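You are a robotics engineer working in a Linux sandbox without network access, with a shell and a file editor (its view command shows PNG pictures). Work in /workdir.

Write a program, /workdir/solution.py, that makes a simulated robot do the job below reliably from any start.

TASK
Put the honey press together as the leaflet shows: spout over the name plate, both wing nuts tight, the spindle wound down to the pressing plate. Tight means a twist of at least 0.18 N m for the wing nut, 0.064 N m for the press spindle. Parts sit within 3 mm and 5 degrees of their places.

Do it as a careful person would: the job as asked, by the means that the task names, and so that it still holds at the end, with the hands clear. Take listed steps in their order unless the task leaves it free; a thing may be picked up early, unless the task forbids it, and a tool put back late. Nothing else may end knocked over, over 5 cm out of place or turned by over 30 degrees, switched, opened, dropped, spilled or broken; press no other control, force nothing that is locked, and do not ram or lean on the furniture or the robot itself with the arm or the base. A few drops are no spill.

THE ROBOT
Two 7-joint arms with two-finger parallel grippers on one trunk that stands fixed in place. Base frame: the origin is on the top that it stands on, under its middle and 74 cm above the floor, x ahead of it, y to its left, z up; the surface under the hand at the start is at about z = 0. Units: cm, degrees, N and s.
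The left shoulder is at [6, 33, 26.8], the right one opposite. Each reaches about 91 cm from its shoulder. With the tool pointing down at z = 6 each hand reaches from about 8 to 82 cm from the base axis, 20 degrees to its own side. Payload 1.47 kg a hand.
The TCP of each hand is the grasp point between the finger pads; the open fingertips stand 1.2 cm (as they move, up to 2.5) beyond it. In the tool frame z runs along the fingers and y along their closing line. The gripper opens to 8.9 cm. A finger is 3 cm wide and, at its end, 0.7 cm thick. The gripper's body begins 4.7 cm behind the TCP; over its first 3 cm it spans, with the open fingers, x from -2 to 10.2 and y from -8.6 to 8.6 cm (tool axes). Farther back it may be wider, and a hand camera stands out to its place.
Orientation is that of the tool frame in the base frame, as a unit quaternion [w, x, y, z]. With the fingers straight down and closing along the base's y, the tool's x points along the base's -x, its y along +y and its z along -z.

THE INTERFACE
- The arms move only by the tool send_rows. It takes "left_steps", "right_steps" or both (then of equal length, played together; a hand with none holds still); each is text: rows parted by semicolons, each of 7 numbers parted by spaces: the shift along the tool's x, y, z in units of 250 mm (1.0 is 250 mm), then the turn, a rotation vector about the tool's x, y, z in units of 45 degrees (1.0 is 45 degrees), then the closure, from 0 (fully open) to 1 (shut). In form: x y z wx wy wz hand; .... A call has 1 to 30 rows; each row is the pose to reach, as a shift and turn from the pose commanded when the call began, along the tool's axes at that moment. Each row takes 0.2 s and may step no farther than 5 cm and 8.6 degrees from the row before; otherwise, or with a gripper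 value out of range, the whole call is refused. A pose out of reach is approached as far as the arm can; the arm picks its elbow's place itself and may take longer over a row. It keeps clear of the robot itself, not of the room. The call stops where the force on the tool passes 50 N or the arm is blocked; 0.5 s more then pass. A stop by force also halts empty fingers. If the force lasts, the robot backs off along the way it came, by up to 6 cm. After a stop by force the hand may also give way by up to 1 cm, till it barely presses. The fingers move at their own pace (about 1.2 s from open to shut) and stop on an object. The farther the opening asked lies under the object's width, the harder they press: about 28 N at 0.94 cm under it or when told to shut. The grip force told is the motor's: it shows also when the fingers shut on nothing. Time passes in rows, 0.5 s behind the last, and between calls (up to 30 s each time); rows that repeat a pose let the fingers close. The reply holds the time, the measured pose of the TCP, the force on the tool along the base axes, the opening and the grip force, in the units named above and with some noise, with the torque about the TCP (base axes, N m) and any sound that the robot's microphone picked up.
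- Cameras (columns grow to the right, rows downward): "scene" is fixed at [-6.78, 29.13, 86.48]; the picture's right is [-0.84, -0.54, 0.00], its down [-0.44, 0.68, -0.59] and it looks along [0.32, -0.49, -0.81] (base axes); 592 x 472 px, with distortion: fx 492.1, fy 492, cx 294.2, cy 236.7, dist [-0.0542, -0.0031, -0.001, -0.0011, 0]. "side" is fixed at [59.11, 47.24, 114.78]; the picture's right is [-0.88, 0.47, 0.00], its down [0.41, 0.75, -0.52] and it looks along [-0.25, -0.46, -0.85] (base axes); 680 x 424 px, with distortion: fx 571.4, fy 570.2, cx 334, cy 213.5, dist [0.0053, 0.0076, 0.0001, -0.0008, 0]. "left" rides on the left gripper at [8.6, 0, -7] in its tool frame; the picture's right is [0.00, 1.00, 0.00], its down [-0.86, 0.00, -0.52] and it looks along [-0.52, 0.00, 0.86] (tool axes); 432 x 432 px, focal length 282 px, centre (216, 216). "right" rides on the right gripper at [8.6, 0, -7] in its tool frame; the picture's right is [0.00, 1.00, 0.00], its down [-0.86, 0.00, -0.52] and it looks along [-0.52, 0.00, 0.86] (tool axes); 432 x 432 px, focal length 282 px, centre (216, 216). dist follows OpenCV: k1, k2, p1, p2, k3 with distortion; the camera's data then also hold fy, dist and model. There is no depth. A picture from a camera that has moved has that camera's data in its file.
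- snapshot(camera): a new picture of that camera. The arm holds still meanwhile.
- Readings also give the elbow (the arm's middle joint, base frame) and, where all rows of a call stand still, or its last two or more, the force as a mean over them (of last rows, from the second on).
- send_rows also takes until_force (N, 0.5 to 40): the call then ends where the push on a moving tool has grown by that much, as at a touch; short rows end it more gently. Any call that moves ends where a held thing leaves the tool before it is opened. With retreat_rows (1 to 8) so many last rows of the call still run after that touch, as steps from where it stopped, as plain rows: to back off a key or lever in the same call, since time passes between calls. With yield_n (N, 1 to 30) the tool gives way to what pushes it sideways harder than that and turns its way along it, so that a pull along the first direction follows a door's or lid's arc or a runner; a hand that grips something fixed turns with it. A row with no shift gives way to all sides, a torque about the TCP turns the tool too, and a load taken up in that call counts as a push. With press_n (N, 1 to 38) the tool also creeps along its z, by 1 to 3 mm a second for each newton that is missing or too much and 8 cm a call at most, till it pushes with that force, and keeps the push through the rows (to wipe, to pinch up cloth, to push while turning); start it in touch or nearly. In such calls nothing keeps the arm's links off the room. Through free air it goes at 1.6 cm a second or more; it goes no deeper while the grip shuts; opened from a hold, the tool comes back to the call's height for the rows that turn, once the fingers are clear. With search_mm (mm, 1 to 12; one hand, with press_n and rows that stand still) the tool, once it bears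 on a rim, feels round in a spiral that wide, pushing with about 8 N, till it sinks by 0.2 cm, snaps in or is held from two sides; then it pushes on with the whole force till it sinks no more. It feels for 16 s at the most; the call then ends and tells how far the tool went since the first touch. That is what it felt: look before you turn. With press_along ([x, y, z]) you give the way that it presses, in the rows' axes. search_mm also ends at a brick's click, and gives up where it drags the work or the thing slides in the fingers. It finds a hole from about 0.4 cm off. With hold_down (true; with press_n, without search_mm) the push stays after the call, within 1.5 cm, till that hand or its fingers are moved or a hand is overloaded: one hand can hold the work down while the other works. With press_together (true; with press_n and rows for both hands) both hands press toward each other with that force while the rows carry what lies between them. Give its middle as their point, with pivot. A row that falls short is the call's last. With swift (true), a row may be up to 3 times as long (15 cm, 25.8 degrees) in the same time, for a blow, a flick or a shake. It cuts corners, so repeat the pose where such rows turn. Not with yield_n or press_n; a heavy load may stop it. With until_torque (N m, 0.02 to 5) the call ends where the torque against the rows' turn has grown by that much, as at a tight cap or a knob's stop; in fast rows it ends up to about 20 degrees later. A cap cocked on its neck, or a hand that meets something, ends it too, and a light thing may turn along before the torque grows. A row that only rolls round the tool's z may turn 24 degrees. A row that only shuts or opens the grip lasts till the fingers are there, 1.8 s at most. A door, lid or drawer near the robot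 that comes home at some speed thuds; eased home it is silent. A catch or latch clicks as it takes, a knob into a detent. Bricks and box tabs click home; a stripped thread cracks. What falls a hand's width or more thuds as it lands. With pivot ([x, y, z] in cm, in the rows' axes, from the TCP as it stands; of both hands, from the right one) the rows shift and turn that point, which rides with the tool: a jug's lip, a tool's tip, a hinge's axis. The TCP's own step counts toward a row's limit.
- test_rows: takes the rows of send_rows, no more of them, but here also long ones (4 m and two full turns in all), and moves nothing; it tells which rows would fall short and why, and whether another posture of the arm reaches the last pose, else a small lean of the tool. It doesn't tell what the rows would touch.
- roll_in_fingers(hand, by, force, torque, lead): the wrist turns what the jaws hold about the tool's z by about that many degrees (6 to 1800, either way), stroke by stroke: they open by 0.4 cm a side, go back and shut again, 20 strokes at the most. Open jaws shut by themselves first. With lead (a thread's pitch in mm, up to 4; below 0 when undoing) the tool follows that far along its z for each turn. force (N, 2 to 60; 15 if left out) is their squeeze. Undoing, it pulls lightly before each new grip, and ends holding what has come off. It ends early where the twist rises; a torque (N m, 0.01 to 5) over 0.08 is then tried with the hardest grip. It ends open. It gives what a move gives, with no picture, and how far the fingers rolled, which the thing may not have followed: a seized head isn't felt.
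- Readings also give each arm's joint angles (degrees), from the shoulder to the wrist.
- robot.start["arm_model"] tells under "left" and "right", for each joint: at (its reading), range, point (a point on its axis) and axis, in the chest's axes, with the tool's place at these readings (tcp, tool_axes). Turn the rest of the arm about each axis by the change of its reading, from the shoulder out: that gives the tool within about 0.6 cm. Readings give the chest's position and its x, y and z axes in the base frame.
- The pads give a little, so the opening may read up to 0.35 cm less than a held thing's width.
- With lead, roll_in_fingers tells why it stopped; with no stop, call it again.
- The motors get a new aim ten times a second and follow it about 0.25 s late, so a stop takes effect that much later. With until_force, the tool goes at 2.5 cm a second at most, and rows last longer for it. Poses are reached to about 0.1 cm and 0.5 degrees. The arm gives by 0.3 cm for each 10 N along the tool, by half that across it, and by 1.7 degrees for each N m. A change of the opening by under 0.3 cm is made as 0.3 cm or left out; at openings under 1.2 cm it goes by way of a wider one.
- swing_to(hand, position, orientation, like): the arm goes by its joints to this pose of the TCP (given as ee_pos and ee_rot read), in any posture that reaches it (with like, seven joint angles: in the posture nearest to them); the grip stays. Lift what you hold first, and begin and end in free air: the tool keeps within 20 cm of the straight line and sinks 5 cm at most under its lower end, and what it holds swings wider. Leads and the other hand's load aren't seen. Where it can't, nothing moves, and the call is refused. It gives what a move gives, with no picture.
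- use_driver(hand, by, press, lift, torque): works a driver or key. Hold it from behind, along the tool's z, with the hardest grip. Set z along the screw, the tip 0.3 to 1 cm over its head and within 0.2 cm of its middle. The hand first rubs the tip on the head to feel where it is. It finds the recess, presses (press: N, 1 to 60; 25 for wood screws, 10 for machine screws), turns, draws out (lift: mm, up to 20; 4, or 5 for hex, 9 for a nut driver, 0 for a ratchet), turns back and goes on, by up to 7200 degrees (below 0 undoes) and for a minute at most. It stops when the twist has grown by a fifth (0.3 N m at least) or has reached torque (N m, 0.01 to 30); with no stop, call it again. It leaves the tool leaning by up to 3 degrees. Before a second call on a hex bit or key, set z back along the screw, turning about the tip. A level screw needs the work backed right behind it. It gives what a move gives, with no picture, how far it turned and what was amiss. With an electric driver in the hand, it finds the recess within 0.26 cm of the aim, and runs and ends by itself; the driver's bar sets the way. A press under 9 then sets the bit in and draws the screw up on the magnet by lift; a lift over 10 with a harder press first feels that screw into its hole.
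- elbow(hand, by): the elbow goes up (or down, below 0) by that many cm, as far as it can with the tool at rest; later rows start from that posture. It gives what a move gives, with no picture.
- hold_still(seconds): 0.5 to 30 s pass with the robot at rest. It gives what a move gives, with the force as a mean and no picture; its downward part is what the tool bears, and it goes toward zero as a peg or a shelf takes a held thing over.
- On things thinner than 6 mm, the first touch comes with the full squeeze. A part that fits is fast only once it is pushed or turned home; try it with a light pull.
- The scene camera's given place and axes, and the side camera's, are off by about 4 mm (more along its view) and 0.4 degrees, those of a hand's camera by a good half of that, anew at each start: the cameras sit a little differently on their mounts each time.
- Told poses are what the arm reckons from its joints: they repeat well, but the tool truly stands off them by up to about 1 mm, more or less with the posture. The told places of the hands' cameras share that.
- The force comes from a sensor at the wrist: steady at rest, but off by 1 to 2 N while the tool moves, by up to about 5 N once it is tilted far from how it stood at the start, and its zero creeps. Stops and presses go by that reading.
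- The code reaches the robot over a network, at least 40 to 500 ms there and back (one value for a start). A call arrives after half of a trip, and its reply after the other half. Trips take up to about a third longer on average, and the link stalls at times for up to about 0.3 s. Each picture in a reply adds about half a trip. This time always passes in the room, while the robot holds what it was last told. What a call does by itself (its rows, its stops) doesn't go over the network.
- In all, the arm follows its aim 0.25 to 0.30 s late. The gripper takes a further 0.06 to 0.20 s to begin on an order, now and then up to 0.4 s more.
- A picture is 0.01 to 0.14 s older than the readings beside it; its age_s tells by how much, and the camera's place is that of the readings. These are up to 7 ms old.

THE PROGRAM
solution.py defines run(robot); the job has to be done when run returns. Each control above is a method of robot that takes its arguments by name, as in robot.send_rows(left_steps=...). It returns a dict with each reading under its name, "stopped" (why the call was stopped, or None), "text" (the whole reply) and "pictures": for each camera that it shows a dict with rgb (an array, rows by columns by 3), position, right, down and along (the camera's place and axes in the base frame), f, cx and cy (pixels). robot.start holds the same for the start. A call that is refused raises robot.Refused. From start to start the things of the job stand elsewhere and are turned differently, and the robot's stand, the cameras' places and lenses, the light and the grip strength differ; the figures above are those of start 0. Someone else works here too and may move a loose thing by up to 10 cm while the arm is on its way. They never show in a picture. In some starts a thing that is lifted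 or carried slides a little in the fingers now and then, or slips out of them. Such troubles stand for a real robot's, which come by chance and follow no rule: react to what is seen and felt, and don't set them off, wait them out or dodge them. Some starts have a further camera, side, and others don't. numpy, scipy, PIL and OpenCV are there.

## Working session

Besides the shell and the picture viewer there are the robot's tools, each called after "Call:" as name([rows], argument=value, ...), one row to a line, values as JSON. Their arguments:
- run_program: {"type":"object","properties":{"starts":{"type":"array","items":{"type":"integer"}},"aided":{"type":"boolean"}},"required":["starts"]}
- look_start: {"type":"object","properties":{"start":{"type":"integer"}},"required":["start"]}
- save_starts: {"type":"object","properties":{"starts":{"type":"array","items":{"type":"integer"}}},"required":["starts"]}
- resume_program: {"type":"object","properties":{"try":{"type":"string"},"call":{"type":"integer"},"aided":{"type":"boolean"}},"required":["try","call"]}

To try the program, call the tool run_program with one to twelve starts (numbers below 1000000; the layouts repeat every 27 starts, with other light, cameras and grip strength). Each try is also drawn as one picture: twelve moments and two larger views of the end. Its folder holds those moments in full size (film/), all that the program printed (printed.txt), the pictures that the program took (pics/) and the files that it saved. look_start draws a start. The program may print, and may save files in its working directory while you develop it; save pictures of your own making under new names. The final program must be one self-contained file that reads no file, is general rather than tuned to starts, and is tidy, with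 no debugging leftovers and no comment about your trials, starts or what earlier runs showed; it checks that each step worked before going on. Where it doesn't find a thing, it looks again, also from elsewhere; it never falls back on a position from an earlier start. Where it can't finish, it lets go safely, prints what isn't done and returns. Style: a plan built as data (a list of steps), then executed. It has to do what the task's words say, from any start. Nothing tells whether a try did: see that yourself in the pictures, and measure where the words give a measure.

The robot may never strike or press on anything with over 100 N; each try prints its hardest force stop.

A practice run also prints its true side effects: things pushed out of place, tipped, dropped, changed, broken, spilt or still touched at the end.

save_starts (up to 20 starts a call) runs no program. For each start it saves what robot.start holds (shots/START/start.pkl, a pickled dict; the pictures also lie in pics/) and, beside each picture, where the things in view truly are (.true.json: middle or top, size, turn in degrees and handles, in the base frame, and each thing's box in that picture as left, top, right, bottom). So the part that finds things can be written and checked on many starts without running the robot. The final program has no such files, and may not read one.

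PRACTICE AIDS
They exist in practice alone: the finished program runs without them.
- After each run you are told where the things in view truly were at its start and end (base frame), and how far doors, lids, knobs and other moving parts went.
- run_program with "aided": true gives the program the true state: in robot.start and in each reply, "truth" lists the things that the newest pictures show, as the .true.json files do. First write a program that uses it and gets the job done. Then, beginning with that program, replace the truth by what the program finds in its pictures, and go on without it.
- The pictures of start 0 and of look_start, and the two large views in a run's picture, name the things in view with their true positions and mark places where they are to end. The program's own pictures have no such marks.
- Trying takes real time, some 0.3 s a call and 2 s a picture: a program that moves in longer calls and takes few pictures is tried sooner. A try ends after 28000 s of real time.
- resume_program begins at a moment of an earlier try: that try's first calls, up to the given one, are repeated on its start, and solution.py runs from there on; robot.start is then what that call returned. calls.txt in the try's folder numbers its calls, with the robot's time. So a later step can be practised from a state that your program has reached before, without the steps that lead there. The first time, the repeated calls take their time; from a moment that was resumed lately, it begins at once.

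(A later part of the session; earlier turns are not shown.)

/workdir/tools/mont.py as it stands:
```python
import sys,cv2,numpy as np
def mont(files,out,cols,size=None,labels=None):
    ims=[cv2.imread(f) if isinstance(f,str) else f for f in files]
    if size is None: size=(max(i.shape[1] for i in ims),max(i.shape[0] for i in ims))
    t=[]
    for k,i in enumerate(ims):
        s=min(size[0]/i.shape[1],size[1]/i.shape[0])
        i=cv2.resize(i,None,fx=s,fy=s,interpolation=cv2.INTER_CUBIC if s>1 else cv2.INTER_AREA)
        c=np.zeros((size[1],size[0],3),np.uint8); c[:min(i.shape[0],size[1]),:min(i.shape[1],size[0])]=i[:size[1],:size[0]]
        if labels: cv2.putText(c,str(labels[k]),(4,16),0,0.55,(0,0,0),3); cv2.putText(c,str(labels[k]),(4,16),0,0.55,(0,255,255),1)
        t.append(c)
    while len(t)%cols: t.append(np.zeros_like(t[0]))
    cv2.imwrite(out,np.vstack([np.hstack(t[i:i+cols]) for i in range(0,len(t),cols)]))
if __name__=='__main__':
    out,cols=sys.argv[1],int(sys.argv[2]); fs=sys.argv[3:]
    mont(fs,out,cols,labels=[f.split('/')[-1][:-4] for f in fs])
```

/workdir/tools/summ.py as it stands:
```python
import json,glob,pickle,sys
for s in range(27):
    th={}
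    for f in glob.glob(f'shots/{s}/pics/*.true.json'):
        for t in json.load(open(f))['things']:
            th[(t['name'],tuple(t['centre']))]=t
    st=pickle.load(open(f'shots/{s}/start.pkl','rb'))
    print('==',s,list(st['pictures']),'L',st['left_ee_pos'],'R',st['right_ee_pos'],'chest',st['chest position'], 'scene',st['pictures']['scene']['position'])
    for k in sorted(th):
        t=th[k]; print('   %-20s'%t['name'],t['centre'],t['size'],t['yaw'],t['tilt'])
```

View /workdir/tmp/a.png

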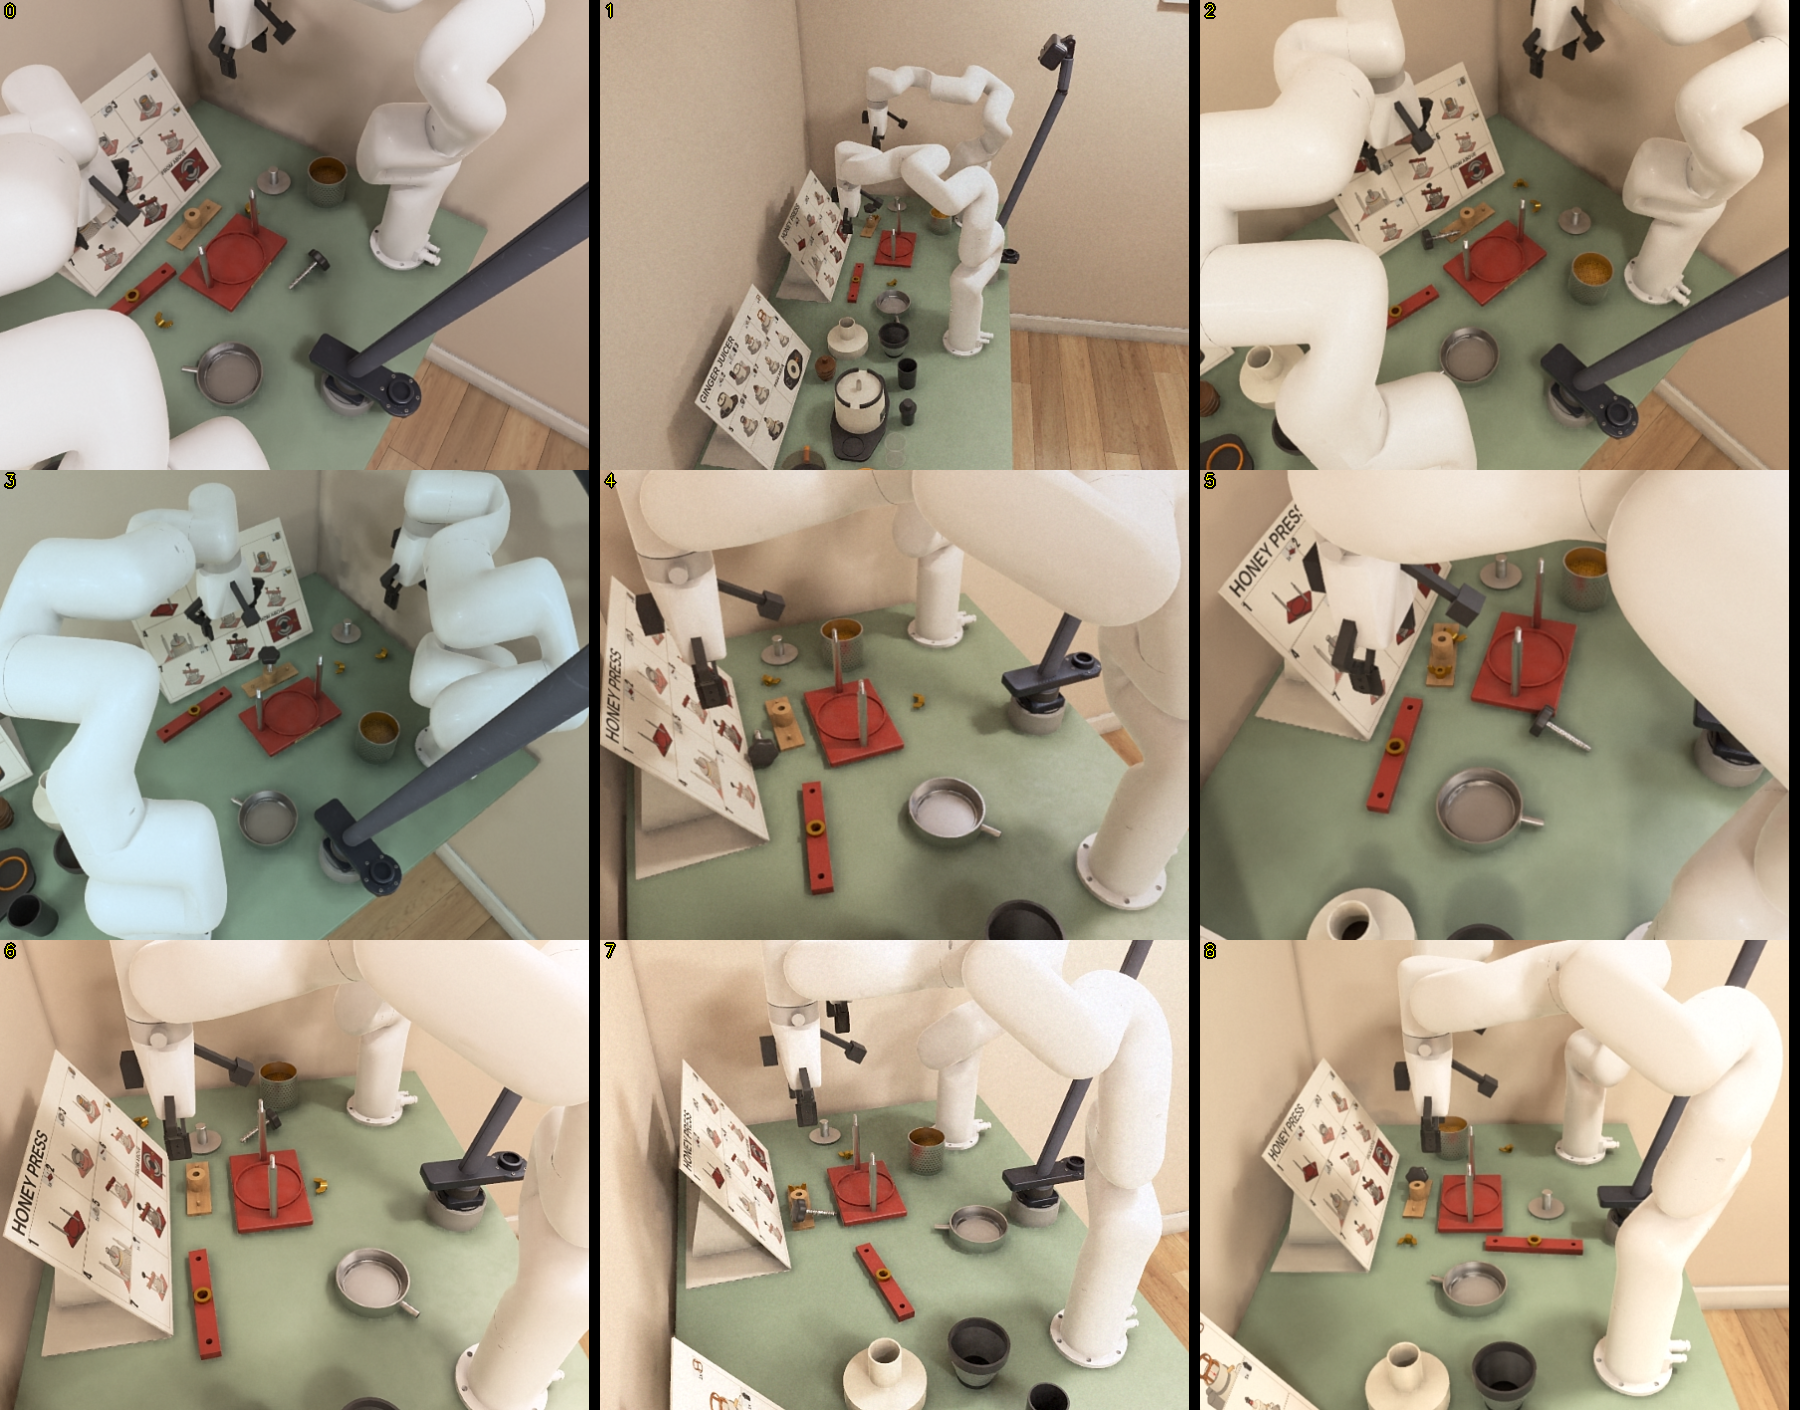

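View /workdir/tmp/b.png

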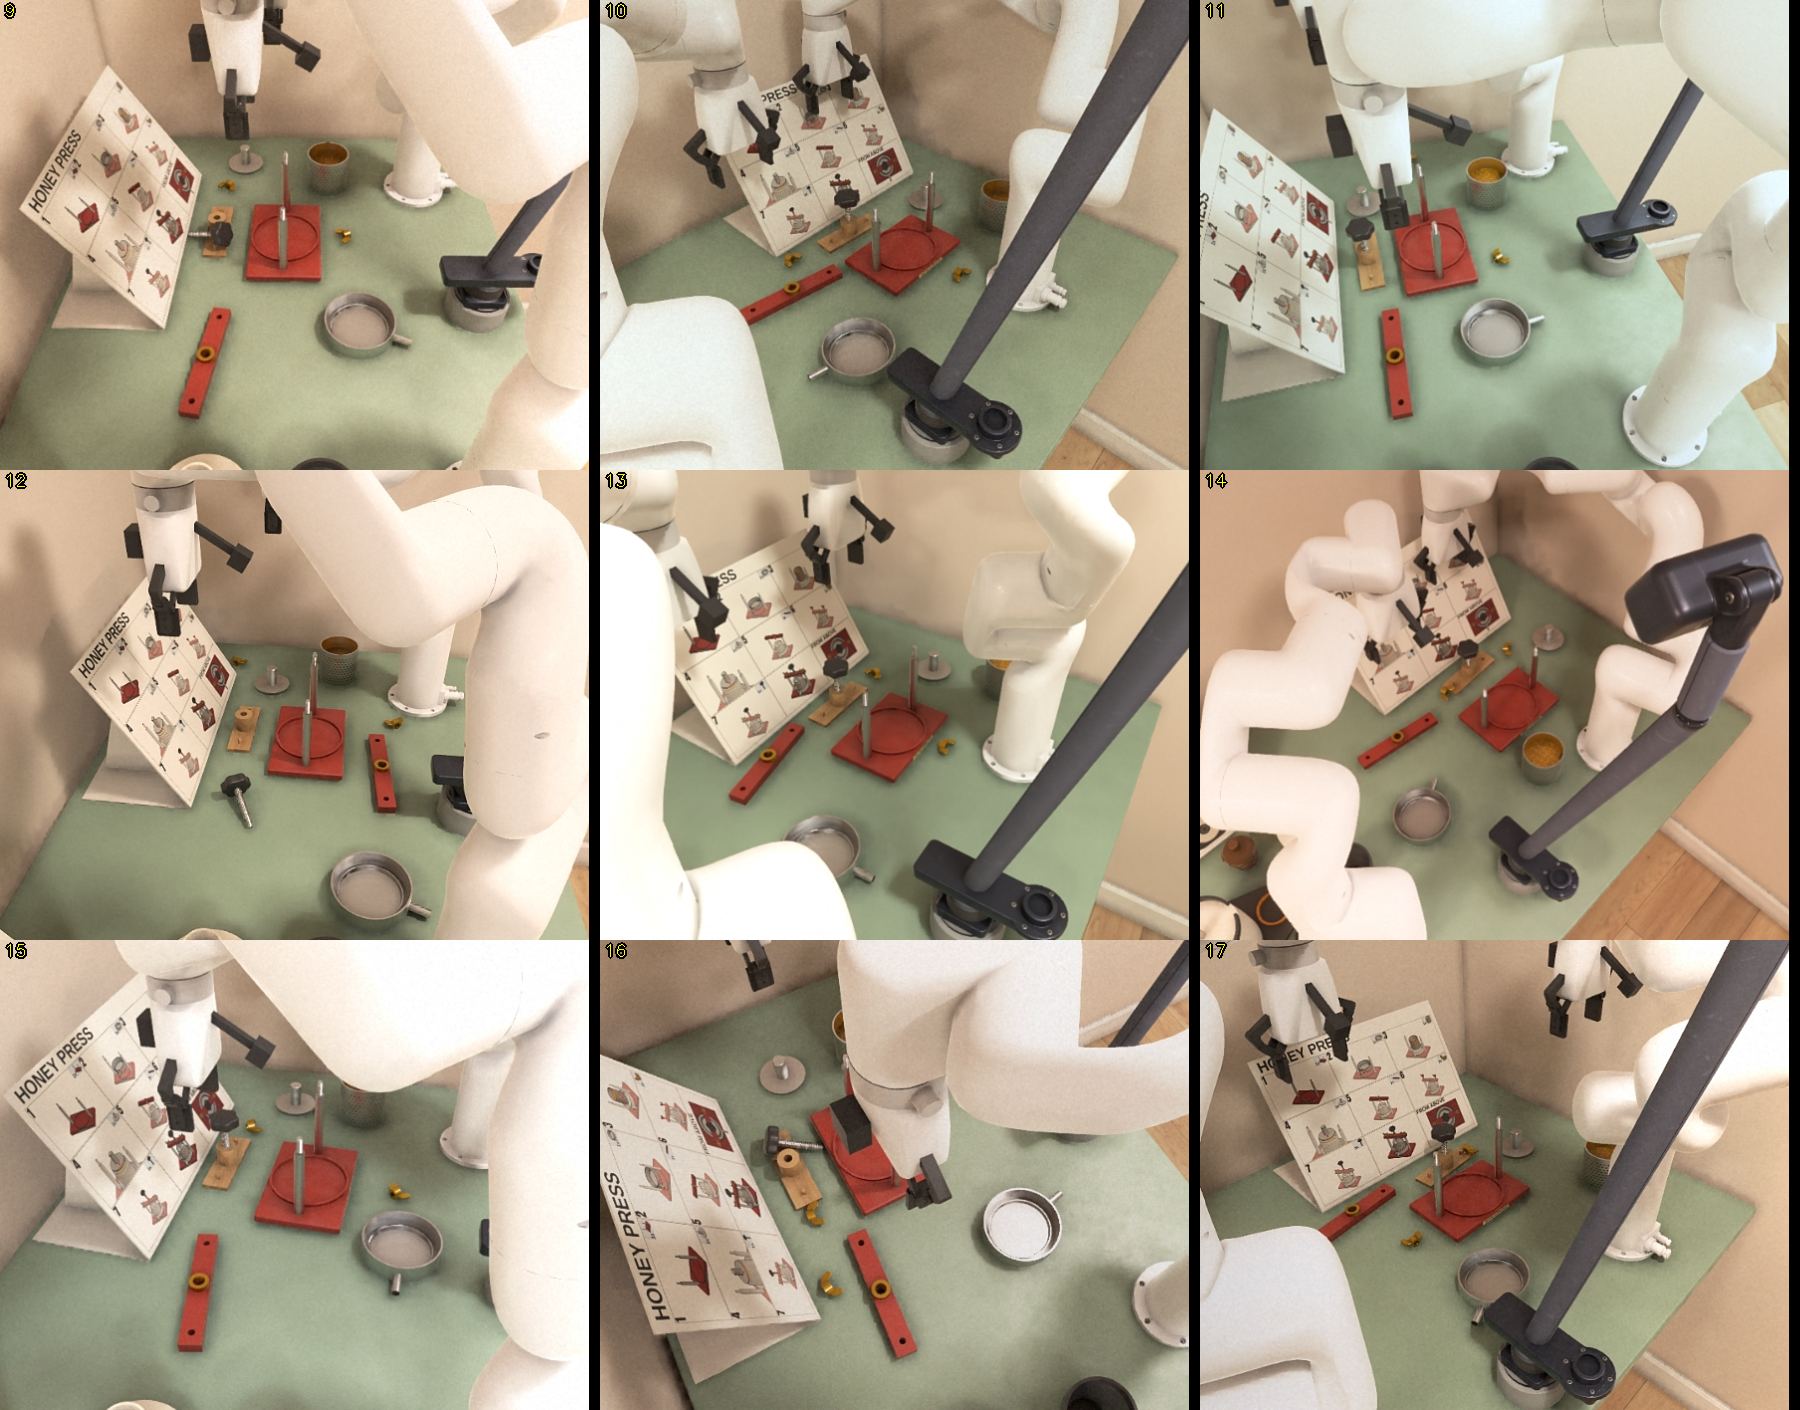

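View /workdir/tmp/c.png

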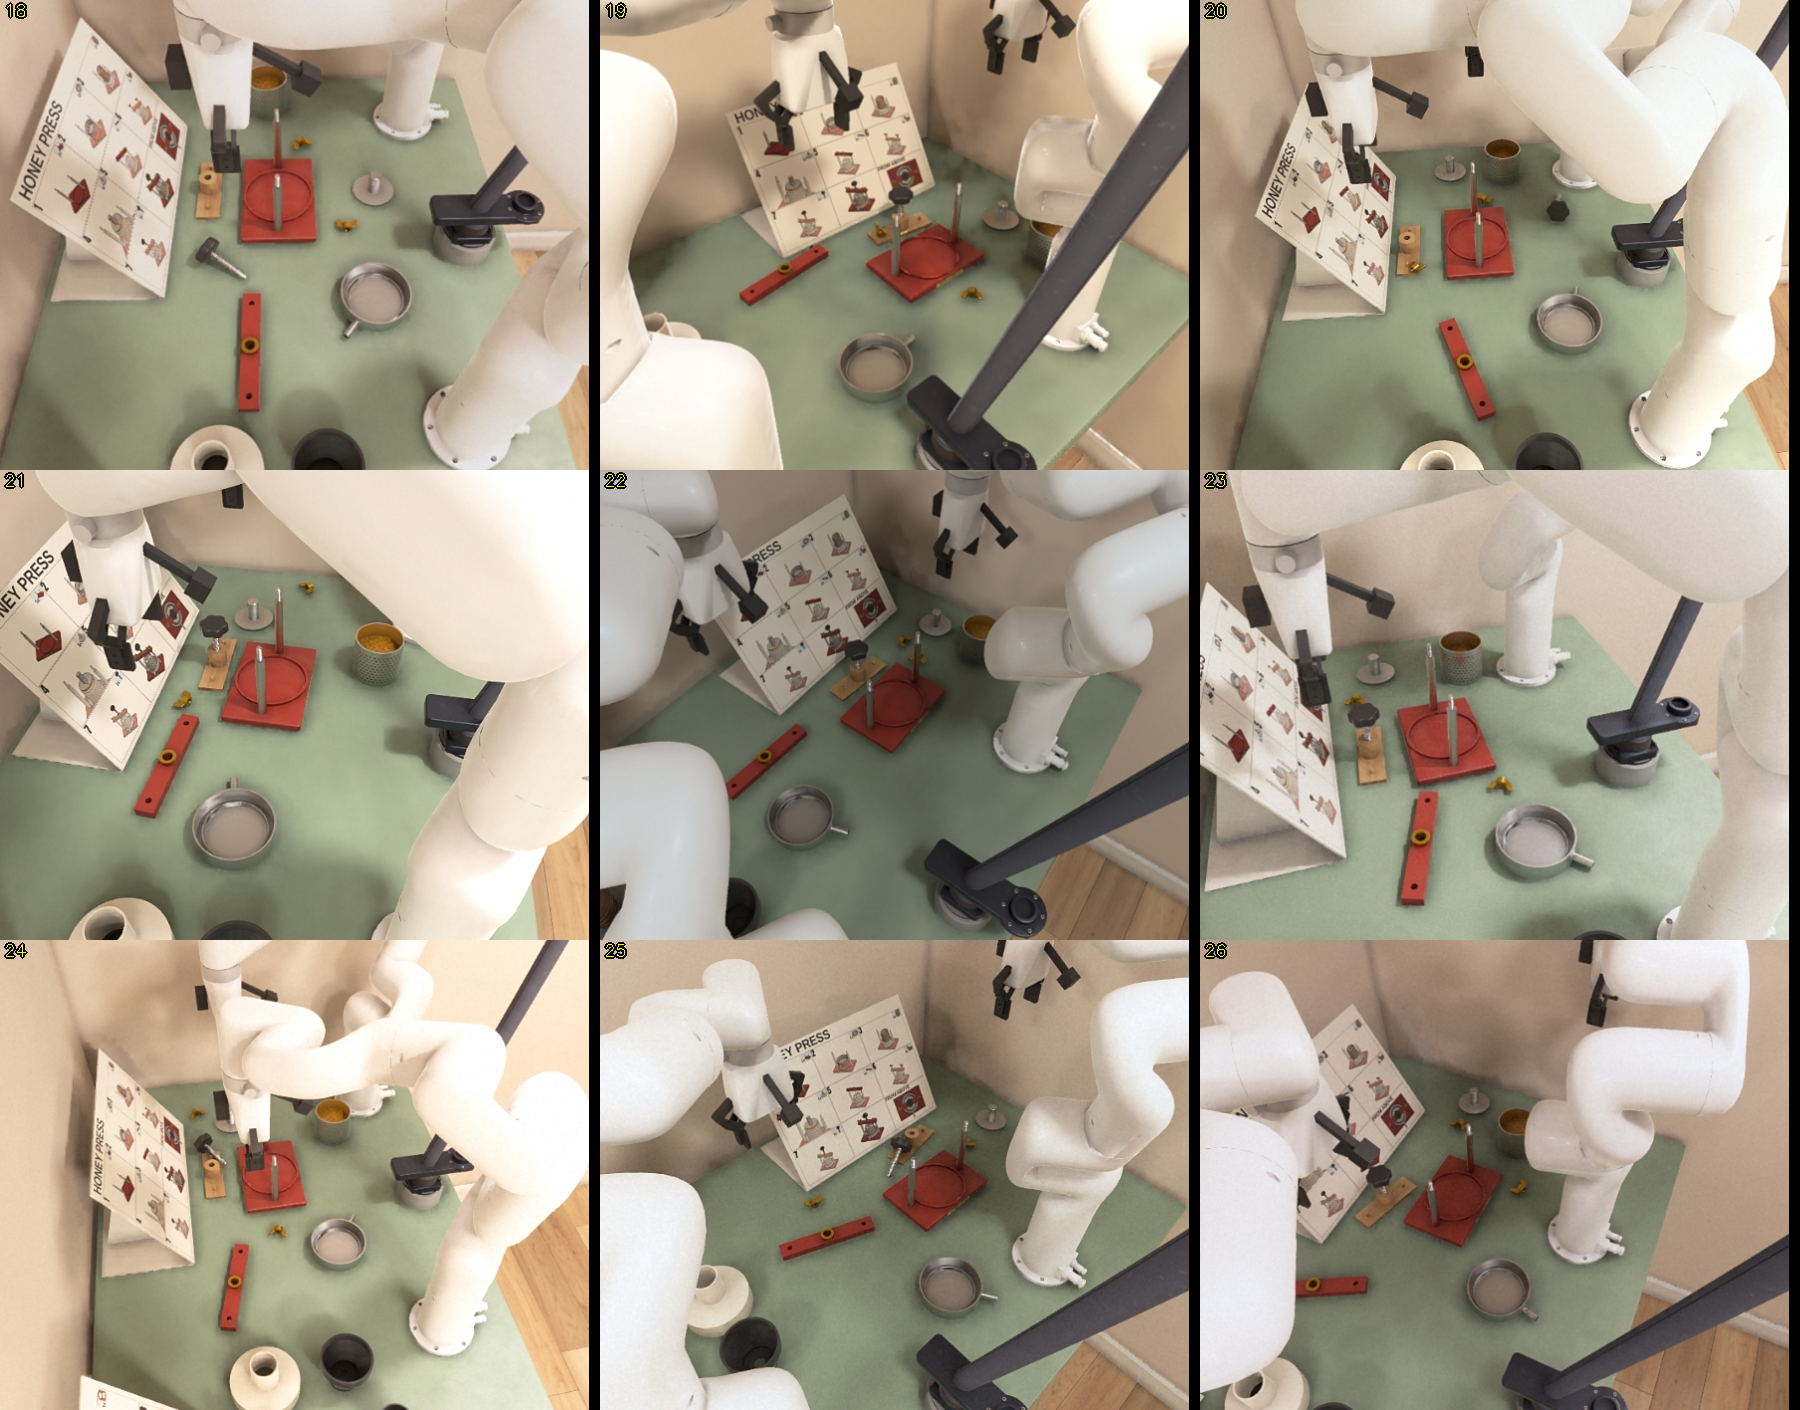

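```bash
cd /workdir; python3 tools/summ.py | tail -n +184
```

```text
== 15 ['scene', 'right', 'left', 'side'] L [46.2, -3.53, 22.79] R [25.43, -38.68, 29.17] chest [0.01, 0.01, 26.81] scene [18.88 59.15 65.23]
   comb basket          [27.5, -38.7, 4.0] [8.6, 8.6, 8.0] -144.0 0
   cross bar            [43.3, 9.2, 1.2] [19.4, 3.0, 2.4] -78.0 0
   drip pan             [17.0, -2.8, 1.5] [11.6, 14.6, 3.0] -180.0 0
   feed lid             [41.5, 34.0, 5.0] [12.5, 12.5, 10.0] 90.0 0
   honey press frame    [33.0, -15.5, 8.0] [20.0, 13.5, 16.0] -90.0 0
   honey press leaflet  [61.9, -15.5, 13.3] [42.0, 19.3, 26.5] -90.0 0
   press spindle        [48.1, -18.9, 5.4] [5.0, 5.0, 9.2] 89.0 0
   pressing plate       [40.6, -39.5, 2.4] [7.8, 7.8, 4.8] -85.0 0
   spindle rest         [48.1, -18.9, 2.0] [14.0, 4.4, 4.0] -91.0 0
   wing nut             [18.6, -16.8, 0.9] [4.0, 1.8, 2.2] -43.0 90
   wing nut             [46.5, -29.6, 0.9] [4.0, 1.8, 2.2] -52.0 90
== 16 ['scene', 'right', 'left', 'side'] L [38.46, 7.5, 32.99] R [40.09, -32.27, 26.18] chest [-0.0, 0.0, 26.8] scene [51.63 31.94 86.81]
   comb basket          [26.2, -28.7, 4.0] [8.6, 8.6, 8.0] -38.0 0
   cone strainer        [27.0, 39.5, 4.0] [9.4, 9.4, 8.0] -90.0 0
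   cross bar            [42.9, 11.0, 1.2] [19.4, 3.0, 2.4] -95.0 0
   drip pan             [18.3, 12.1, 1.5] [11.6, 14.6, 3.0] -78.0 0
   feed lid             [41.5, 39.0, 5.0] [12.5, 12.5, 10.0] 90.0 0
   honey press frame    [33.0, -10.5, 8.0] [20.0, 13.5, 16.0] -90.0 0
   honey press leaflet  [61.9, -10.5, 13.3] [42.0, 19.3, 26.5] -90.0 0
   press spindle        [44.1, -16.4, 2.0] [5.0, 5.0, 9.2] -167.0 69
   pressing plate       [40.2, -30.7, 2.4] [7.8, 7.8, 4.8] -153.0 0
   spindle rest         [46.2, -13.5, 2.0] [14.0, 4.4, 4.0] -90.0 0
   wing nut             [46.3, -4.5, 0.9] [4.0, 1.8, 2.2] -97.0 90
   wing nut             [49.0, 6.7, 0.9] [4.0, 1.8, 2.2] -82.0 90
== 17 ['scene', 'right', 'left', 'side'] L [46.25, -1.06, 32.3] R [25.17, -38.84, 33.65] chest [-0.0, 0.01, 26.8] scene [-23.24  32.92  67.98]
   comb basket          [18.5, -44.1, 4.0] [8.6, 8.6, 8.0] -109.0 0
   cross bar            [45.5, -1.9, 1.2] [19.4, 3.0, 2.4] -83.0 0
   drip pan             [14.7, -7.0, 1.5] [11.6, 14.6, 3.0] -156.0 0
   feed lid             [41.5, 29.0, 5.0] [12.5, 12.5, 10.0] 90.0 0
   honey press frame    [33.0, -20.5, 8.0] [20.0, 13.5, 16.0] -90.0 0
   honey press leaflet  [60.5, -19.5, 13.3] [42.0, 19.3, 26.5] -90.0 0
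   press spindle        [44.5, -24.4, 5.4] [5.0, 5.0, 9.2] 96.0 0
   pressing plate       [38.4, -39.8, 2.4] [7.8, 7.8, 4.8] -152.0 0
   spindle rest         [44.5, -24.4, 2.0] [14.0, 4.4, 4.0] -84.0 0
   wing nut             [32.5, -5.5, 0.9] [4.0, 1.8, 2.2] 84.0 90
   wing nut             [44.1, -31.1, 1.7] [4.0, 1.8, 2.2] 4.0 90
== 18 ['scene', 'right', 'left', 'side'] L [38.52, 7.07, 33.79] R [40.7, -28.32, 28.65] chest [-0.01, 0.01, 26.79] scene [31.91 55.91 79.43]
   comb basket          [35.3, -38.0, 4.0] [8.6, 8.6, 8.0] -72.0 0
   cross bar            [37.6, 20.1, 1.2] [19.4, 3.0, 2.4] 90.0 0
   drip pan             [18.1, 12.7, 1.5] [11.6, 14.6, 3.0] 142.0 0
   feed lid             [41.5, 39.0, 5.0] [12.5, 12.5, 10.0] 90.0 0
   honey press frame    [33.0, -10.5, 8.0] [20.0, 13.5, 16.0] -90.0 0
   honey press leaflet  [61.9, -10.5, 13.3] [42.0, 19.3, 26.5] -90.0 0
   press spindle        [42.4, 4.3, 1.7] [5.0, 5.0, 9.2] 146.0 75
   pressing plate       [14.7, -12.7, 2.4] [7.8, 7.8, 4.8] -8.0 0
   spindle rest         [46.2, -13.5, 2.0] [14.0, 4.4, 4.0] -90.0 0
   wing nut             [20.5, -4.1, 0.9] [4.0, 1.8, 2.2] -3.0 90
   wing nut             [28.2, -25.5, 0.9] [4.0, 1.8, 2.2] -153.0 90
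== 19 ['scene', 'right', 'left', 'side'] L [38.63, -6.44, 33.36] R [35.33, -47.43, 35.75] chest [-0.0, 0.02, 26.8] scene [-22.42  30.02  69.21]
   comb basket          [19.2, -46.0, 4.0] [8.6, 8.6, 8.0] 133.0 0
   cone strainer        [27.0, 24.5, 4.0] [9.4, 9.4, 8.0] -90.0 0
   cross bar            [47.6, -2.2, 1.2] [19.4, 3.0, 2.4] -82.0 0
   drip pan             [18.9, -2.9, 1.5] [11.6, 14.6, 3.0] 7.0 0
   feed lid             [41.5, 24.0, 5.0] [12.5, 12.5, 10.0] 90.0 0
   honey press frame    [33.0, -25.5, 8.0] [20.0, 13.5, 16.0] -90.0 0
   honey press leaflet  [61.9, -25.5, 13.3] [42.0, 19.3, 26.5] -90.0 0
   press spindle        [44.6, -28.8, 5.4] [5.0, 5.0, 9.2] 83.0 0
   pressing plate       [33.0, -48.1, 2.4] [7.8, 7.8, 4.8] -136.0 0
   spindle rest         [44.6, -28.8, 2.0] [14.0, 4.4, 4.0] -97.0 0
   wing nut             [20.6, -25.7, 0.9] [4.0, 1.8, 2.2] -139.0 90
   wing nut             [45.2, -23.8, 1.9] [4.0, 1.8, 2.2] 173.0 0
== 20 ['scene', 'right', 'left', 'side'] L [50.42, -0.57, 30.98] R [31.18, -34.16, 30.4] chest [-0.0, -0.0, 26.79] scene [35.96 61.56 73.41]
   comb basket          [25.0, -34.3, 4.0] [8.6, 8.6, 8.0] 75.0 0
   cross bar            [37.2, 19.2, 1.2] [19.4, 3.0, 2.4] 107.0 0
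   drip pan             [17.4, 11.4, 1.5] [11.6, 14.6, 3.0] -22.0 0
   honey press frame    [33.0, -10.5, 8.0] [20.0, 13.5, 16.0] -90.0 0
   honey press leaflet  [61.2, -14.7, 13.3] [42.0, 19.3, 26.5] -90.0 0
   press spindle        [13.5, -20.0, 1.7] [5.0, 5.0, 9.2] -104.0 75
   pressing plate       [37.9, -36.3, 2.4] [7.8, 7.8, 4.8] 92.0 0
   spindle rest         [47.5, -9.9, 2.0] [14.0, 4.4, 4.0] -91.0 0
   wing nut             [30.4, -24.6, 0.9] [4.0, 1.8, 2.2] -37.0 90
   wing nut             [45.7, -3.8, 1.7] [4.0, 1.8, 2.2] -41.0 90
== 21 ['scene', 'right', 'left', 'side'] L [45.25, 9.71, 26.56] R [39.84, -23.59, 30.82] chest [-0.01, -0.01, 26.8] scene [17.54 57.72 69.33]
   comb basket          [14.9, -17.9, 4.0] [8.6, 8.6, 8.0] -8.0 0
   cone strainer        [27.0, 39.5, 4.0] [9.4, 9.4, 8.0] -90.0 0
   cross bar            [45.4, 9.6, 1.2] [19.4, 3.0, 2.4] -93.0 0
   drip pan             [32.7, 18.2, 1.5] [11.6, 14.6, 3.0] 15.0 0
   feed lid             [41.5, 39.0, 5.0] [12.5, 12.5, 10.0] 90.0 0
   honey press frame    [33.0, -10.5, 8.0] [20.0, 13.5, 16.0] -90.0 0
   honey press leaflet  [61.8, -8.8, 13.3] [42.0, 19.3, 26.5] -90.0 0
   press spindle        [43.9, -14.6, 5.4] [5.0, 5.0, 9.2] 93.0 0
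   pressing plate       [40.4, -29.1, 2.4] [7.8, 7.8, 4.8] -116.0 0
   spindle rest         [43.9, -14.6, 2.0] [14.0, 4.4, 4.0] -87.0 0
   wing nut             [31.2, -41.3, 0.9] [4.0, 1.8, 2.2] 132.0 90
   wing nut             [47.3, -3.9, 0.9] [4.0, 1.8, 2.2] 77.0 90
== 22 ['scene', 'right', 'left', 'side'] L [48.88, -2.84, 31.11] R [33.12, -46.34, 25.67] chest [-0.01, -0.0, 26.79] scene [-4.03 26.9  81.53]
   comb basket          [27.1, -50.7, 4.0] [8.6, 8.6, 8.0] 89.0 0
   cone strainer        [27.0, 24.5, 4.0] [9.4, 9.4, 8.0] -90.0 0
   cross bar            [45.1, 0.3, 1.2] [19.4, 3.0, 2.4] -93.0 0
   drip pan             [29.5, 4.8, 1.5] [11.6, 14.6, 3.0] -71.0 0
   feed lid             [41.5, 24.0, 5.0] [12.5, 12.5, 10.0] 90.0 0
   honey press frame    [33.0, -25.5, 8.0] [20.0, 13.5, 16.0] -90.0 0
   honey press leaflet  [60.6, -30.4, 13.3] [42.0, 19.3, 26.5] -90.0 0
   press spindle        [44.3, -27.5, 5.4] [5.0, 5.0, 9.2] 84.0 0
   pressing plate       [39.9, -52.3, 2.4] [7.8, 7.8, 4.8] -11.0 0
   spindle rest         [44.3, -27.5, 2.0] [14.0, 4.4, 4.0] -96.0 0
   wing nut             [36.8, -40.0, 0.9] [4.0, 1.8, 2.2] -165.0 90
   wing nut             [42.6, -42.7, 0.9] [4.0, 1.8, 2.2] -87.0 90
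== 23 ['scene', 'right', 'left', 'side'] L [46.21, -2.18, 27.05] R [39.43, -40.23, 35.61] chest [0.01, -0.0, 26.79] scene [41.97 58.34 64.56]
   comb basket          [19.4, -35.6, 4.0] [8.6, 8.6, 8.0] -165.0 0
   cross bar            [36.5, 6.3, 1.2] [19.4, 3.0, 2.4] -109.0 0
   drip pan             [19.6, 12.2, 1.5] [11.6, 14.6, 3.0] -134.0 0
   feed lid             [36.5, 34.0, 5.0] [12.5, 12.5, 10.0] 90.0 0
   honey press frame    [28.0, -15.5, 8.0] [20.0, 13.5, 16.0] -90.0 0
   honey press leaflet  [56.9, -15.5, 13.3] [42.0, 19.3, 26.5] -90.0 0
   press spindle        [41.0, -15.6, 5.4] [5.0, 5.0, 9.2] 86.0 0
   pressing plate       [36.7, -40.4, 2.4] [7.8, 7.8, 4.8] -165.0 0
   spindle rest         [41.0, -15.6, 2.0] [14.0, 4.4, 4.0] -94.0 0
   wing nut             [21.8, -1.5, 0.9] [4.0, 1.8, 2.2] 153.0 90
   wing nut             [41.8, -31.5, 0.9] [4.0, 1.8, 2.2] 167.0 90
== 24 ['scene', 'right', 'left', 'side'] L [38.44, 7.54, 30.87] R [39.26, -24.56, 30.94] chest [-0.01, -0.02, 26.79] scene [ 44.25  81.17 107.01]
   comb basket          [15.7, -22.2, 4.0] [8.6, 8.6, 8.0] 81.0 0
   cone strainer        [27.0, 39.5, 4.0] [9.4, 9.4, 8.0] -90.0 0
   cross bar            [44.5, 17.4, 1.2] [19.4, 3.0, 2.4] -105.0 0
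   drip pan             [21.0, 10.5, 1.5] [11.6, 14.6, 3.0] -35.0 0
   feed lid             [41.5, 39.0, 5.0] [12.5, 12.5, 10.0] 90.0 0
   honey press frame    [33.0, -10.5, 8.0] [20.0, 13.5, 16.0] -90.0 0
   honey press leaflet  [61.9, -10.5, 13.3] [42.0, 19.3, 26.5] -90.0 0
   press spindle        [45.6, -19.4, 1.9] [5.0, 5.0, 9.2] -178.0 80
   pressing plate       [40.1, -30.5, 2.4] [7.8, 7.8, 4.8] -174.0 0
   spindle rest         [46.2, -13.5, 2.0] [14.0, 4.4, 4.0] -90.0 0
   wing nut             [33.8, 5.6, 0.9] [4.0, 1.8, 2.2] 159.0 90
   wing nut             [48.6, -34.8, 0.9] [4.0, 1.8, 2.2] -157.0 90
== 25 ['scene', 'right', 'left', 'side'] L [49.4, -2.9, 25.5] R [35.66, -53.21, 35.67] chest [-0.0, -0.0, 26.8] scene [-10.85  24.35  80.63]
   comb basket          [23.5, -60.1, 4.0] [8.6, 8.6, 8.0] 23.0 0
   cone strainer        [27.0, 19.5, 4.0] [9.4, 9.4, 8.0] -90.0 0
   cross bar            [39.1, -4.9, 1.2] [19.4, 3.0, 2.4] -111.0 0
   drip pan             [12.9, -15.0, 1.5] [11.6, 14.6, 3.0] -58.0 0
   feed lid             [41.5, 19.0, 5.0] [12.5, 12.5, 10.0] 90.0 0
   honey press frame    [33.0, -30.5, 8.0] [20.0, 13.5, 16.0] -90.0 0
   honey press leaflet  [61.9, -30.5, 13.3] [42.0, 19.3, 26.5] -90.0 0
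   press spindle        [44.9, -29.5, 2.1] [5.0, 5.0, 9.2] 146.0 68
   pressing plate       [39.4, -58.0, 2.4] [7.8, 7.8, 4.8] -137.0 0
   spindle rest         [47.1, -37.0, 2.0] [14.0, 4.4, 4.0] -79.0 0
   wing nut             [38.0, -47.4, 0.9] [4.0, 1.8, 2.2] -22.0 90
   wing nut             [48.6, -8.5, 0.9] [4.0, 1.8, 2.2] 77.0 90
== 26 ['scene', 'right', 'left', 'side'] L [38.67, -6.11, 34.05] R [15.29, -60.88, 34.46] chest [-0.01, 0.01, 26.8] scene [-0.89 22.82 86.92]
   comb basket          [27.4, -50.7, 4.0] [8.6, 8.6, 8.0] 28.0 0
   cone strainer        [27.0, 19.5, 4.0] [9.4, 9.4, 8.0] -90.0 0
   cross bar            [47.2, -0.9, 1.2] [19.4, 3.0, 2.4] -151.0 0
   drip pan             [14.1, -14.6, 1.5] [11.6, 14.6, 3.0] -104.0 0
   feed lid             [41.5, 19.0, 5.0] [12.5, 12.5, 10.0] 90.0 0
   honey press frame    [33.0, -30.5, 8.0] [20.0, 13.5, 16.0] -90.0 0
   honey press leaflet  [61.9, -30.5, 13.3] [42.0, 19.3, 26.5] -90.0 0
   press spindle        [46.0, -23.9, 5.4] [5.0, 5.0, 9.2] 75.0 0
   pressing plate       [42.5, -59.0, 2.4] [7.8, 7.8, 4.8] 164.0 0
   spindle rest         [46.0, -23.9, 2.0] [14.0, 4.4, 4.0] -105.0 0
   wing nut             [21.6, -39.0, 0.9] [4.0, 1.8, 2.2] 72.0 90
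   wing nut             [42.2, -50.3, 0.9] [4.0, 1.8, 2.2] 175.0 90
```

```bash
cd /workdir; mkdir -p dev; cat > dev/base0.py <<'E'
import math, pickle, time
import numpy as np
import cv2
from scipy.spatial.transform import Rotation as Rot

DOWN = np.array([[-1., 0, 0], [0, 1, 0], [0, 0, -1]])
def rz(a): return Rot.from_euler('z', a, degrees=True).as_matrix()
def ry(a): return Rot.from_euler('y', a, degrees=True).as_matrix()
def rx(a): return Rot.from_euler('x', a, degrees=True).as_matrix()
def qmat(q): return Rot.from_quat([q[1], q[2], q[3], q[0]]).as_matrix()
def matq(R):
    x, y, z, w = Rot.from_matrix(R).as_quat(); return [w, x, y, z]
CAMP = np.array([8.6, 0, -7.])
CAMR = np.array([[0, 1, 0], [-0.8551, 0, -0.5185], [-0.5185, 0, 0.8551]]).T

class Arm:
    def __init__(s, bot, name):
        s.bot, s.name = bot, name
        s.p = np.array(bot.last[name + '_ee_pos'], float); s.R = qmat(bot.last[name + '_ee_rot']); s.g = 0.
    def meas(s):
        return np.array(s.bot.last[s.name + '_ee_pos'], float), qmat(s.bot.last[s.name + '_ee_rot'])
    def rows(s, poses):
        out = []
        for p, R, g in poses:
            d = s.R.T @ (p - s.p) / 25
            w = Rot.from_matrix(s.R.T @ R).as_rotvec(degrees=True) / 45
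            out.append(' '.join('%.5f' % v for v in [*d, *w, g]))
        return '; '.join(out)
    def send(s, poses, **kw):
        r = s.bot.call('send_rows', **{s.name + '_steps': s.rows(poses)}, **kw)
        s.g = poses[-1][2]
        if r['stopped'] or kw: s.p, s.R = s.meas()
        else: s.p, s.R = np.array(poses[-1][0], float), poses[-1][1]
        return r
    def move(s, p=None, R=None, g=None, step=3., astep=8., **kw):
        p = s.p if p is None else np.array(p, float); R = s.R if R is None else R; g = s.g if g is None else g
        w = Rot.from_matrix(s.R.T @ R).as_rotvec(degrees=True)
        n = max(1, int(math.ceil(max(np.linalg.norm(p - s.p) / step, np.linalg.norm(w) / astep))))
        poses = [(s.p + (p - s.p) * k / n, s.R @ Rot.from_rotvec(w * k / n, degrees=True).as_matrix(), g) for k in range(1, n + 1)]
        while poses:
            m = min(20, len(poses))
            r = s.send(poses[:m], **kw); poses = poses[m:]
            if r['stopped']: break
        return r
    def camera_to(s, pos, R):
        return s.move(np.array(pos) - R @ CAMP, R)
    def snap(s, tag=''):
        return s.bot.snap(s.name, tag)

class Bot:
    def __init__(s, robot):
        s.robot, s.last, s.n = robot, robot.start, 0
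        s.L, s.Rr = Arm(s, 'left'), Arm(s, 'right')
        s.verbose = True
    def call(s, fn, **kw):
        t = time.time()
        r = getattr(s.robot, fn)(**kw); s.last = {**s.last, **r}
        if s.verbose:
            print('>>', fn, {k: v for k, v in kw.items() if 'steps' not in k}, 'real %.1f' % (time.time() - t), 'pics', list(r.get('pictures') or []), 'stopped', r.get('stopped'))
            if s.verbose > 1: print(r['text'])
        return r
    def snap(s, cam, tag=''):
        r = s.call('snapshot', camera=cam)
        pic = r['pictures'][cam]
        s.n += 1
        pickle.dump({'pic': pic, 'tag': tag, 'cam': cam, 'reply': {k: v for k, v in r.items() if k != 'pictures'}}, open('s%03d_%s.pkl' % (s.n, tag), 'wb'))
        return pic
E
cat > dev/ex1.py <<'E'
def run(robot):
    b = Bot(robot); b.verbose = 2
    L, R = b.L, b.Rr
    print([m for m in dir(robot) if not m.startswith('_')])
    L.move([35, 25, 35], DOWN)
    b.verbose = 1
    b.snap('scene'); b.snap('side')
    Rl = ry(-28) @ DOWN
    R.move([40, -20, 36], DOWN)
    n = np.array([-0.85, 0, 0.52])
    c = np.array([60, -9.3, 13.3]); up = np.array([0.52, 0, 0.85])
    R.camera_to(c + n * 36 + up * 3, Rl); R.snap('leaf')
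    for v in (10, 2, -5):
        for y in (-14, 0, 14):
            R.camera_to(c + n * 21 + up * (v + 4) + [0, y, 0], Rl); R.snap('leaf')
    R.move([35, -20, 36], DOWN)
    b.verbose = 2
    R.snap('x')
E
cat dev/base0.py dev/ex1.py > solution.py
```

```text
(no output)
```

Call:
run_program(starts=[0], aided=true)

```text
start 0: the program ran to its end; ended at 31 s after 26 calls; force stops 0; side effects: none; picture: runs/003_start0/film.png
truly, at the start (base frame, cm): drip pan middle [20.1, 10.4, 1.5], turned 114.0 degrees; comb basket middle [26.6, -36.8, 4.0], turned 175.0 degrees; pressing plate middle [38.5, -33.1, 2.4], turned -133.0 degrees; cross bar middle [44.2, 7.6, 1.2], turned 81.0 degrees; wing nut middle [36.3, 8.3, 0.9], turned -5.0 degrees; wing nut middle [38.0, -23.3, 0.9], turned -21.0 degrees; press spindle middle [18.7, -15.6, 1.7], turned 1.0 degrees; honey press leaflet middle [61.2, -9.3, 13.3], turned -89.0 degrees; spindle rest middle [46.2, -13.5, 2.0], turned -90.0 degrees; honey press frame middle [33.0, -10.5, 8.0], turned -90.0 degrees; feed lid middle [41.5, 39.0, 5.0], turned 90.0 degrees; cone strainer middle [27.0, 39.5, 4.0], turned -90.0 degrees
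truly, at the end (base frame, cm): drip pan middle [20.1, 10.4, 1.5], turned 114.0 degrees; comb basket middle [26.6, -36.8, 4.0], turned 175.0 degrees; pressing plate middle [38.5, -33.1, 2.4], turned -133.0 degrees; cross bar middle [44.2, 7.6, 1.2], turned 81.0 degrees; wing nut middle [36.3, 8.3, 0.9], turned -5.0 degrees; wing nut middle [38.0, -23.3, 0.9], turned -21.0 degrees; press spindle middle [18.7, -15.6, 1.7], turned 1.0 degrees; feed lid middle [41.5, 39.0, 5.0], turned 90.0 degrees; cone strainer middle [27.0, 39.5, 4.0], turned -90.0 degrees; honey press frame middle [33.0, -10.5, 8.0], turned -90.0 degrees; spindle rest middle [46.2, -13.5, 2.0], turned -90.0 degrees
['Refused', 'start']
>> send_rows {} real 1.3 pics [] stopped None
time: 2.6
left_ee_pos: [34.96, 25.04, 35.0]
left_ee_rot: [0.0, 0.0, 1.0, -0.001]
left_force: [0.0, 0.0, 0.2]
left_ft_torque: [0.0, -0.01, 0.01]
left_gripper_width: 8.88
left_grasp_force: 0.1
left_joint angles: [21.5, -34.5, -4.3, 127.8, -2.4, 86.6, -161.9]
left_elbow: [-5.3, 37.89, 53.89]
right_ee_pos: [44.49, -33.6, 31.57]
right_ee_rot: [0.002, 0.001, 1.0, 0.0]
right_force: [0.1, 0.1, 0.0]
right_ft_torque: [-0.01, 0.03, 0.0]
right_gripper_width: 8.88
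right_grasp_force: 0.1
right_joint angles: [-57.0, -28.3, 44.7, 120.4, 19.8, 80.8, 161.0]
right_elbow: [3.31, -22.12, 54.4]
left joints allow a turn about the tool's z of: [100.0, -360.0]
chest position: [-0.0, 0.01, 26.8]
chest axes: [[1.0, 0.0001, 0.0], [-0.0001, 1.0, 0.0], [0.0, 0.0, 1.0]]
>> snapshot {'camera': 'scene'} real 0.7 pics ['scene'] stopped None
>> snapshot {'camera': 'side'} real 0.6 pics ['side'] stopped None
>> send_rows {} real 1.2 pics [] stopped None
>> send_rows {} real 0.7 pics [] stopped None
>> snapshot {'camera': 'right'} real 0.4 pics ['right'] stopped None
>> send_rows {} real 1.1 pics [] stopped None
>> snapshot {'camera': 'right'} real 0.7 pics ['right'] stopped None
>> send_rows {} real 0.8 pics [] stopped None
>> snapshot {'camera': 'right'} real 0.4 pics ['right'] stopped None
>> send_rows {} real 0.8 pics [] stopped None
>> snapshot {'camera': 'right'} real 0.4 pics ['right'] stopped None
>> send_rows {} real 1.3 pics [] stopped None
>> snapshot {'camera': 'right'} real 0.8 pics ['right'] stopped None
>> send_rows {} real 1.0 pics [] stopped None
>> snapshot {'camera': 'right'} real 0.5 pics ['right'] stopped None
>> send_rows {} real 1.1 pics [] stopped None
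>> snapshot {'camera': 'right'} real 0.5 pics ['right'] stopped None
>> send_rows {} real 1.6 pics [] stopped None
>> snapshot {'camera': 'right'} real 0.6 pics ['right'] stopped None
>> send_rows {} real 1.0 pics [] stopped None
>> snapshot {'camera': 'right'} real 0.4 pics ['right'] stopped None
>> send_rows {} real 0.7 pics [] stopped None
>> snapshot {'camera': 'right'} real 0.4 pics ['right'] stopped None
>> send_rows {} real 2.0 pics [] stopped None
>> snapshot {'camera': 'right'} real 0.8 pics ['right'] stopped None
taken
```

```bash
cd /workdir; ls -R runs/003_start0 | head -80; cat runs/003_start0/calls.txt | head -20; tail -5 runs/003_start0/printed.txt; python3 -c "
import sys,glob,cv2; sys.path.insert(0,'tools')
from mont import mont
fs=sorted(glob.glob('runs/003_start0/pics/*right.png'))
print(fs)
ims=[cv2.rotate(cv2.imread(f),cv2.ROTATE_180) for f in fs]
mont(ims[-10:-1],'tmp/a.png',3,(600,600))
cv2.imwrite('tmp/b.png',cv2.resize(ims[-11],None,fx=2.5,fy=2.5,interpolation=cv2.INTER_CUBIC))
"
```

```text
runs/003_start0:
calls.txt
film
film.png
pics
printed.txt
s001_.pkl
s002_.pkl
s003_leaf.pkl
s004_leaf.pkl
s005_leaf.pkl
s006_leaf.pkl
s007_leaf.pkl
s008_leaf.pkl
s009_leaf.pkl
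s010_leaf.pkl
s011_leaf.pkl
s012_leaf.pkl
s013_x.pkl
solution.py

runs/003_start0/film:
00_0s.png
01_3s.png
02_3s.png
03_9s.png
04_9s.png
05_16s.png
06_16s.png
07_23s.png
08_23s.png
09_30s.png
10_30s.png
11_31s.png

runs/003_start0/pics:
000_left.json
000_left.png
000_right.json
000_right.png
000_scene.json
000_scene.png
000_side.json
000_side.png
002_scene.json
002_scene.png
003_side.json
003_side.png
006_right.json
006_right.png
009_right.json
009_right.png
011_right.json
011_right.png
013_right.json
013_right.png
016_right.json
016_right.png
018_right.json
018_right.png
020_right.json
020_right.png
023_right.json
023_right.png
025_right.json
025_right.png
027_right.json
027_right.png
030_right.json
030_right.png
1 2.6 s send_rows
2 2.8 s snapshot
3 3.1 s snapshot
4 5.2 s send_rows
5 6.7 s send_rows
6 6.9 s snapshot
7 9.3 s send_rows
8 9.5 s snapshot
9 11.4 s send_rows
10 11.6 s snapshot
11 13.3 s send_rows
12 13.5 s snapshot
13 16.3 s send_rows
14 16.5 s snapshot
15 18.3 s send_rows
16 18.5 s snapshot
17 20.4 s send_rows
18 20.6 s snapshot
19 23.4 s send_rows
20 23.6 s snapshot
>> send_rows {} real 0.7 pics [] stopped None
>> snapshot {'camera': 'right'} real 0.4 pics ['right'] stopped None
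>> send_rows {} real 2.0 pics [] stopped None
>> snapshot {'camera': 'right'} real 0.8 pics ['right'] stopped None
taken
['runs/003_start0/pics/000_right.png', 'runs/003_start0/pics/006_right.png', 'runs/003_start0/pics/009_right.png', 'runs/003_start0/pics/011_right.png', 'runs/003_start0/pics/013_right.png', 'runs/003_start0/pics/016_right.png', 'runs/003_start0/pics/018_right.png', 'runs/003_start0/pics/020_right.png', 'runs/003_start0/pics/023_right.png', 'runs/003_start0/pics/025_right.png', 'runs/003_start0/pics/027_right.png', 'runs/003_start0/pics/030_right.png']
```

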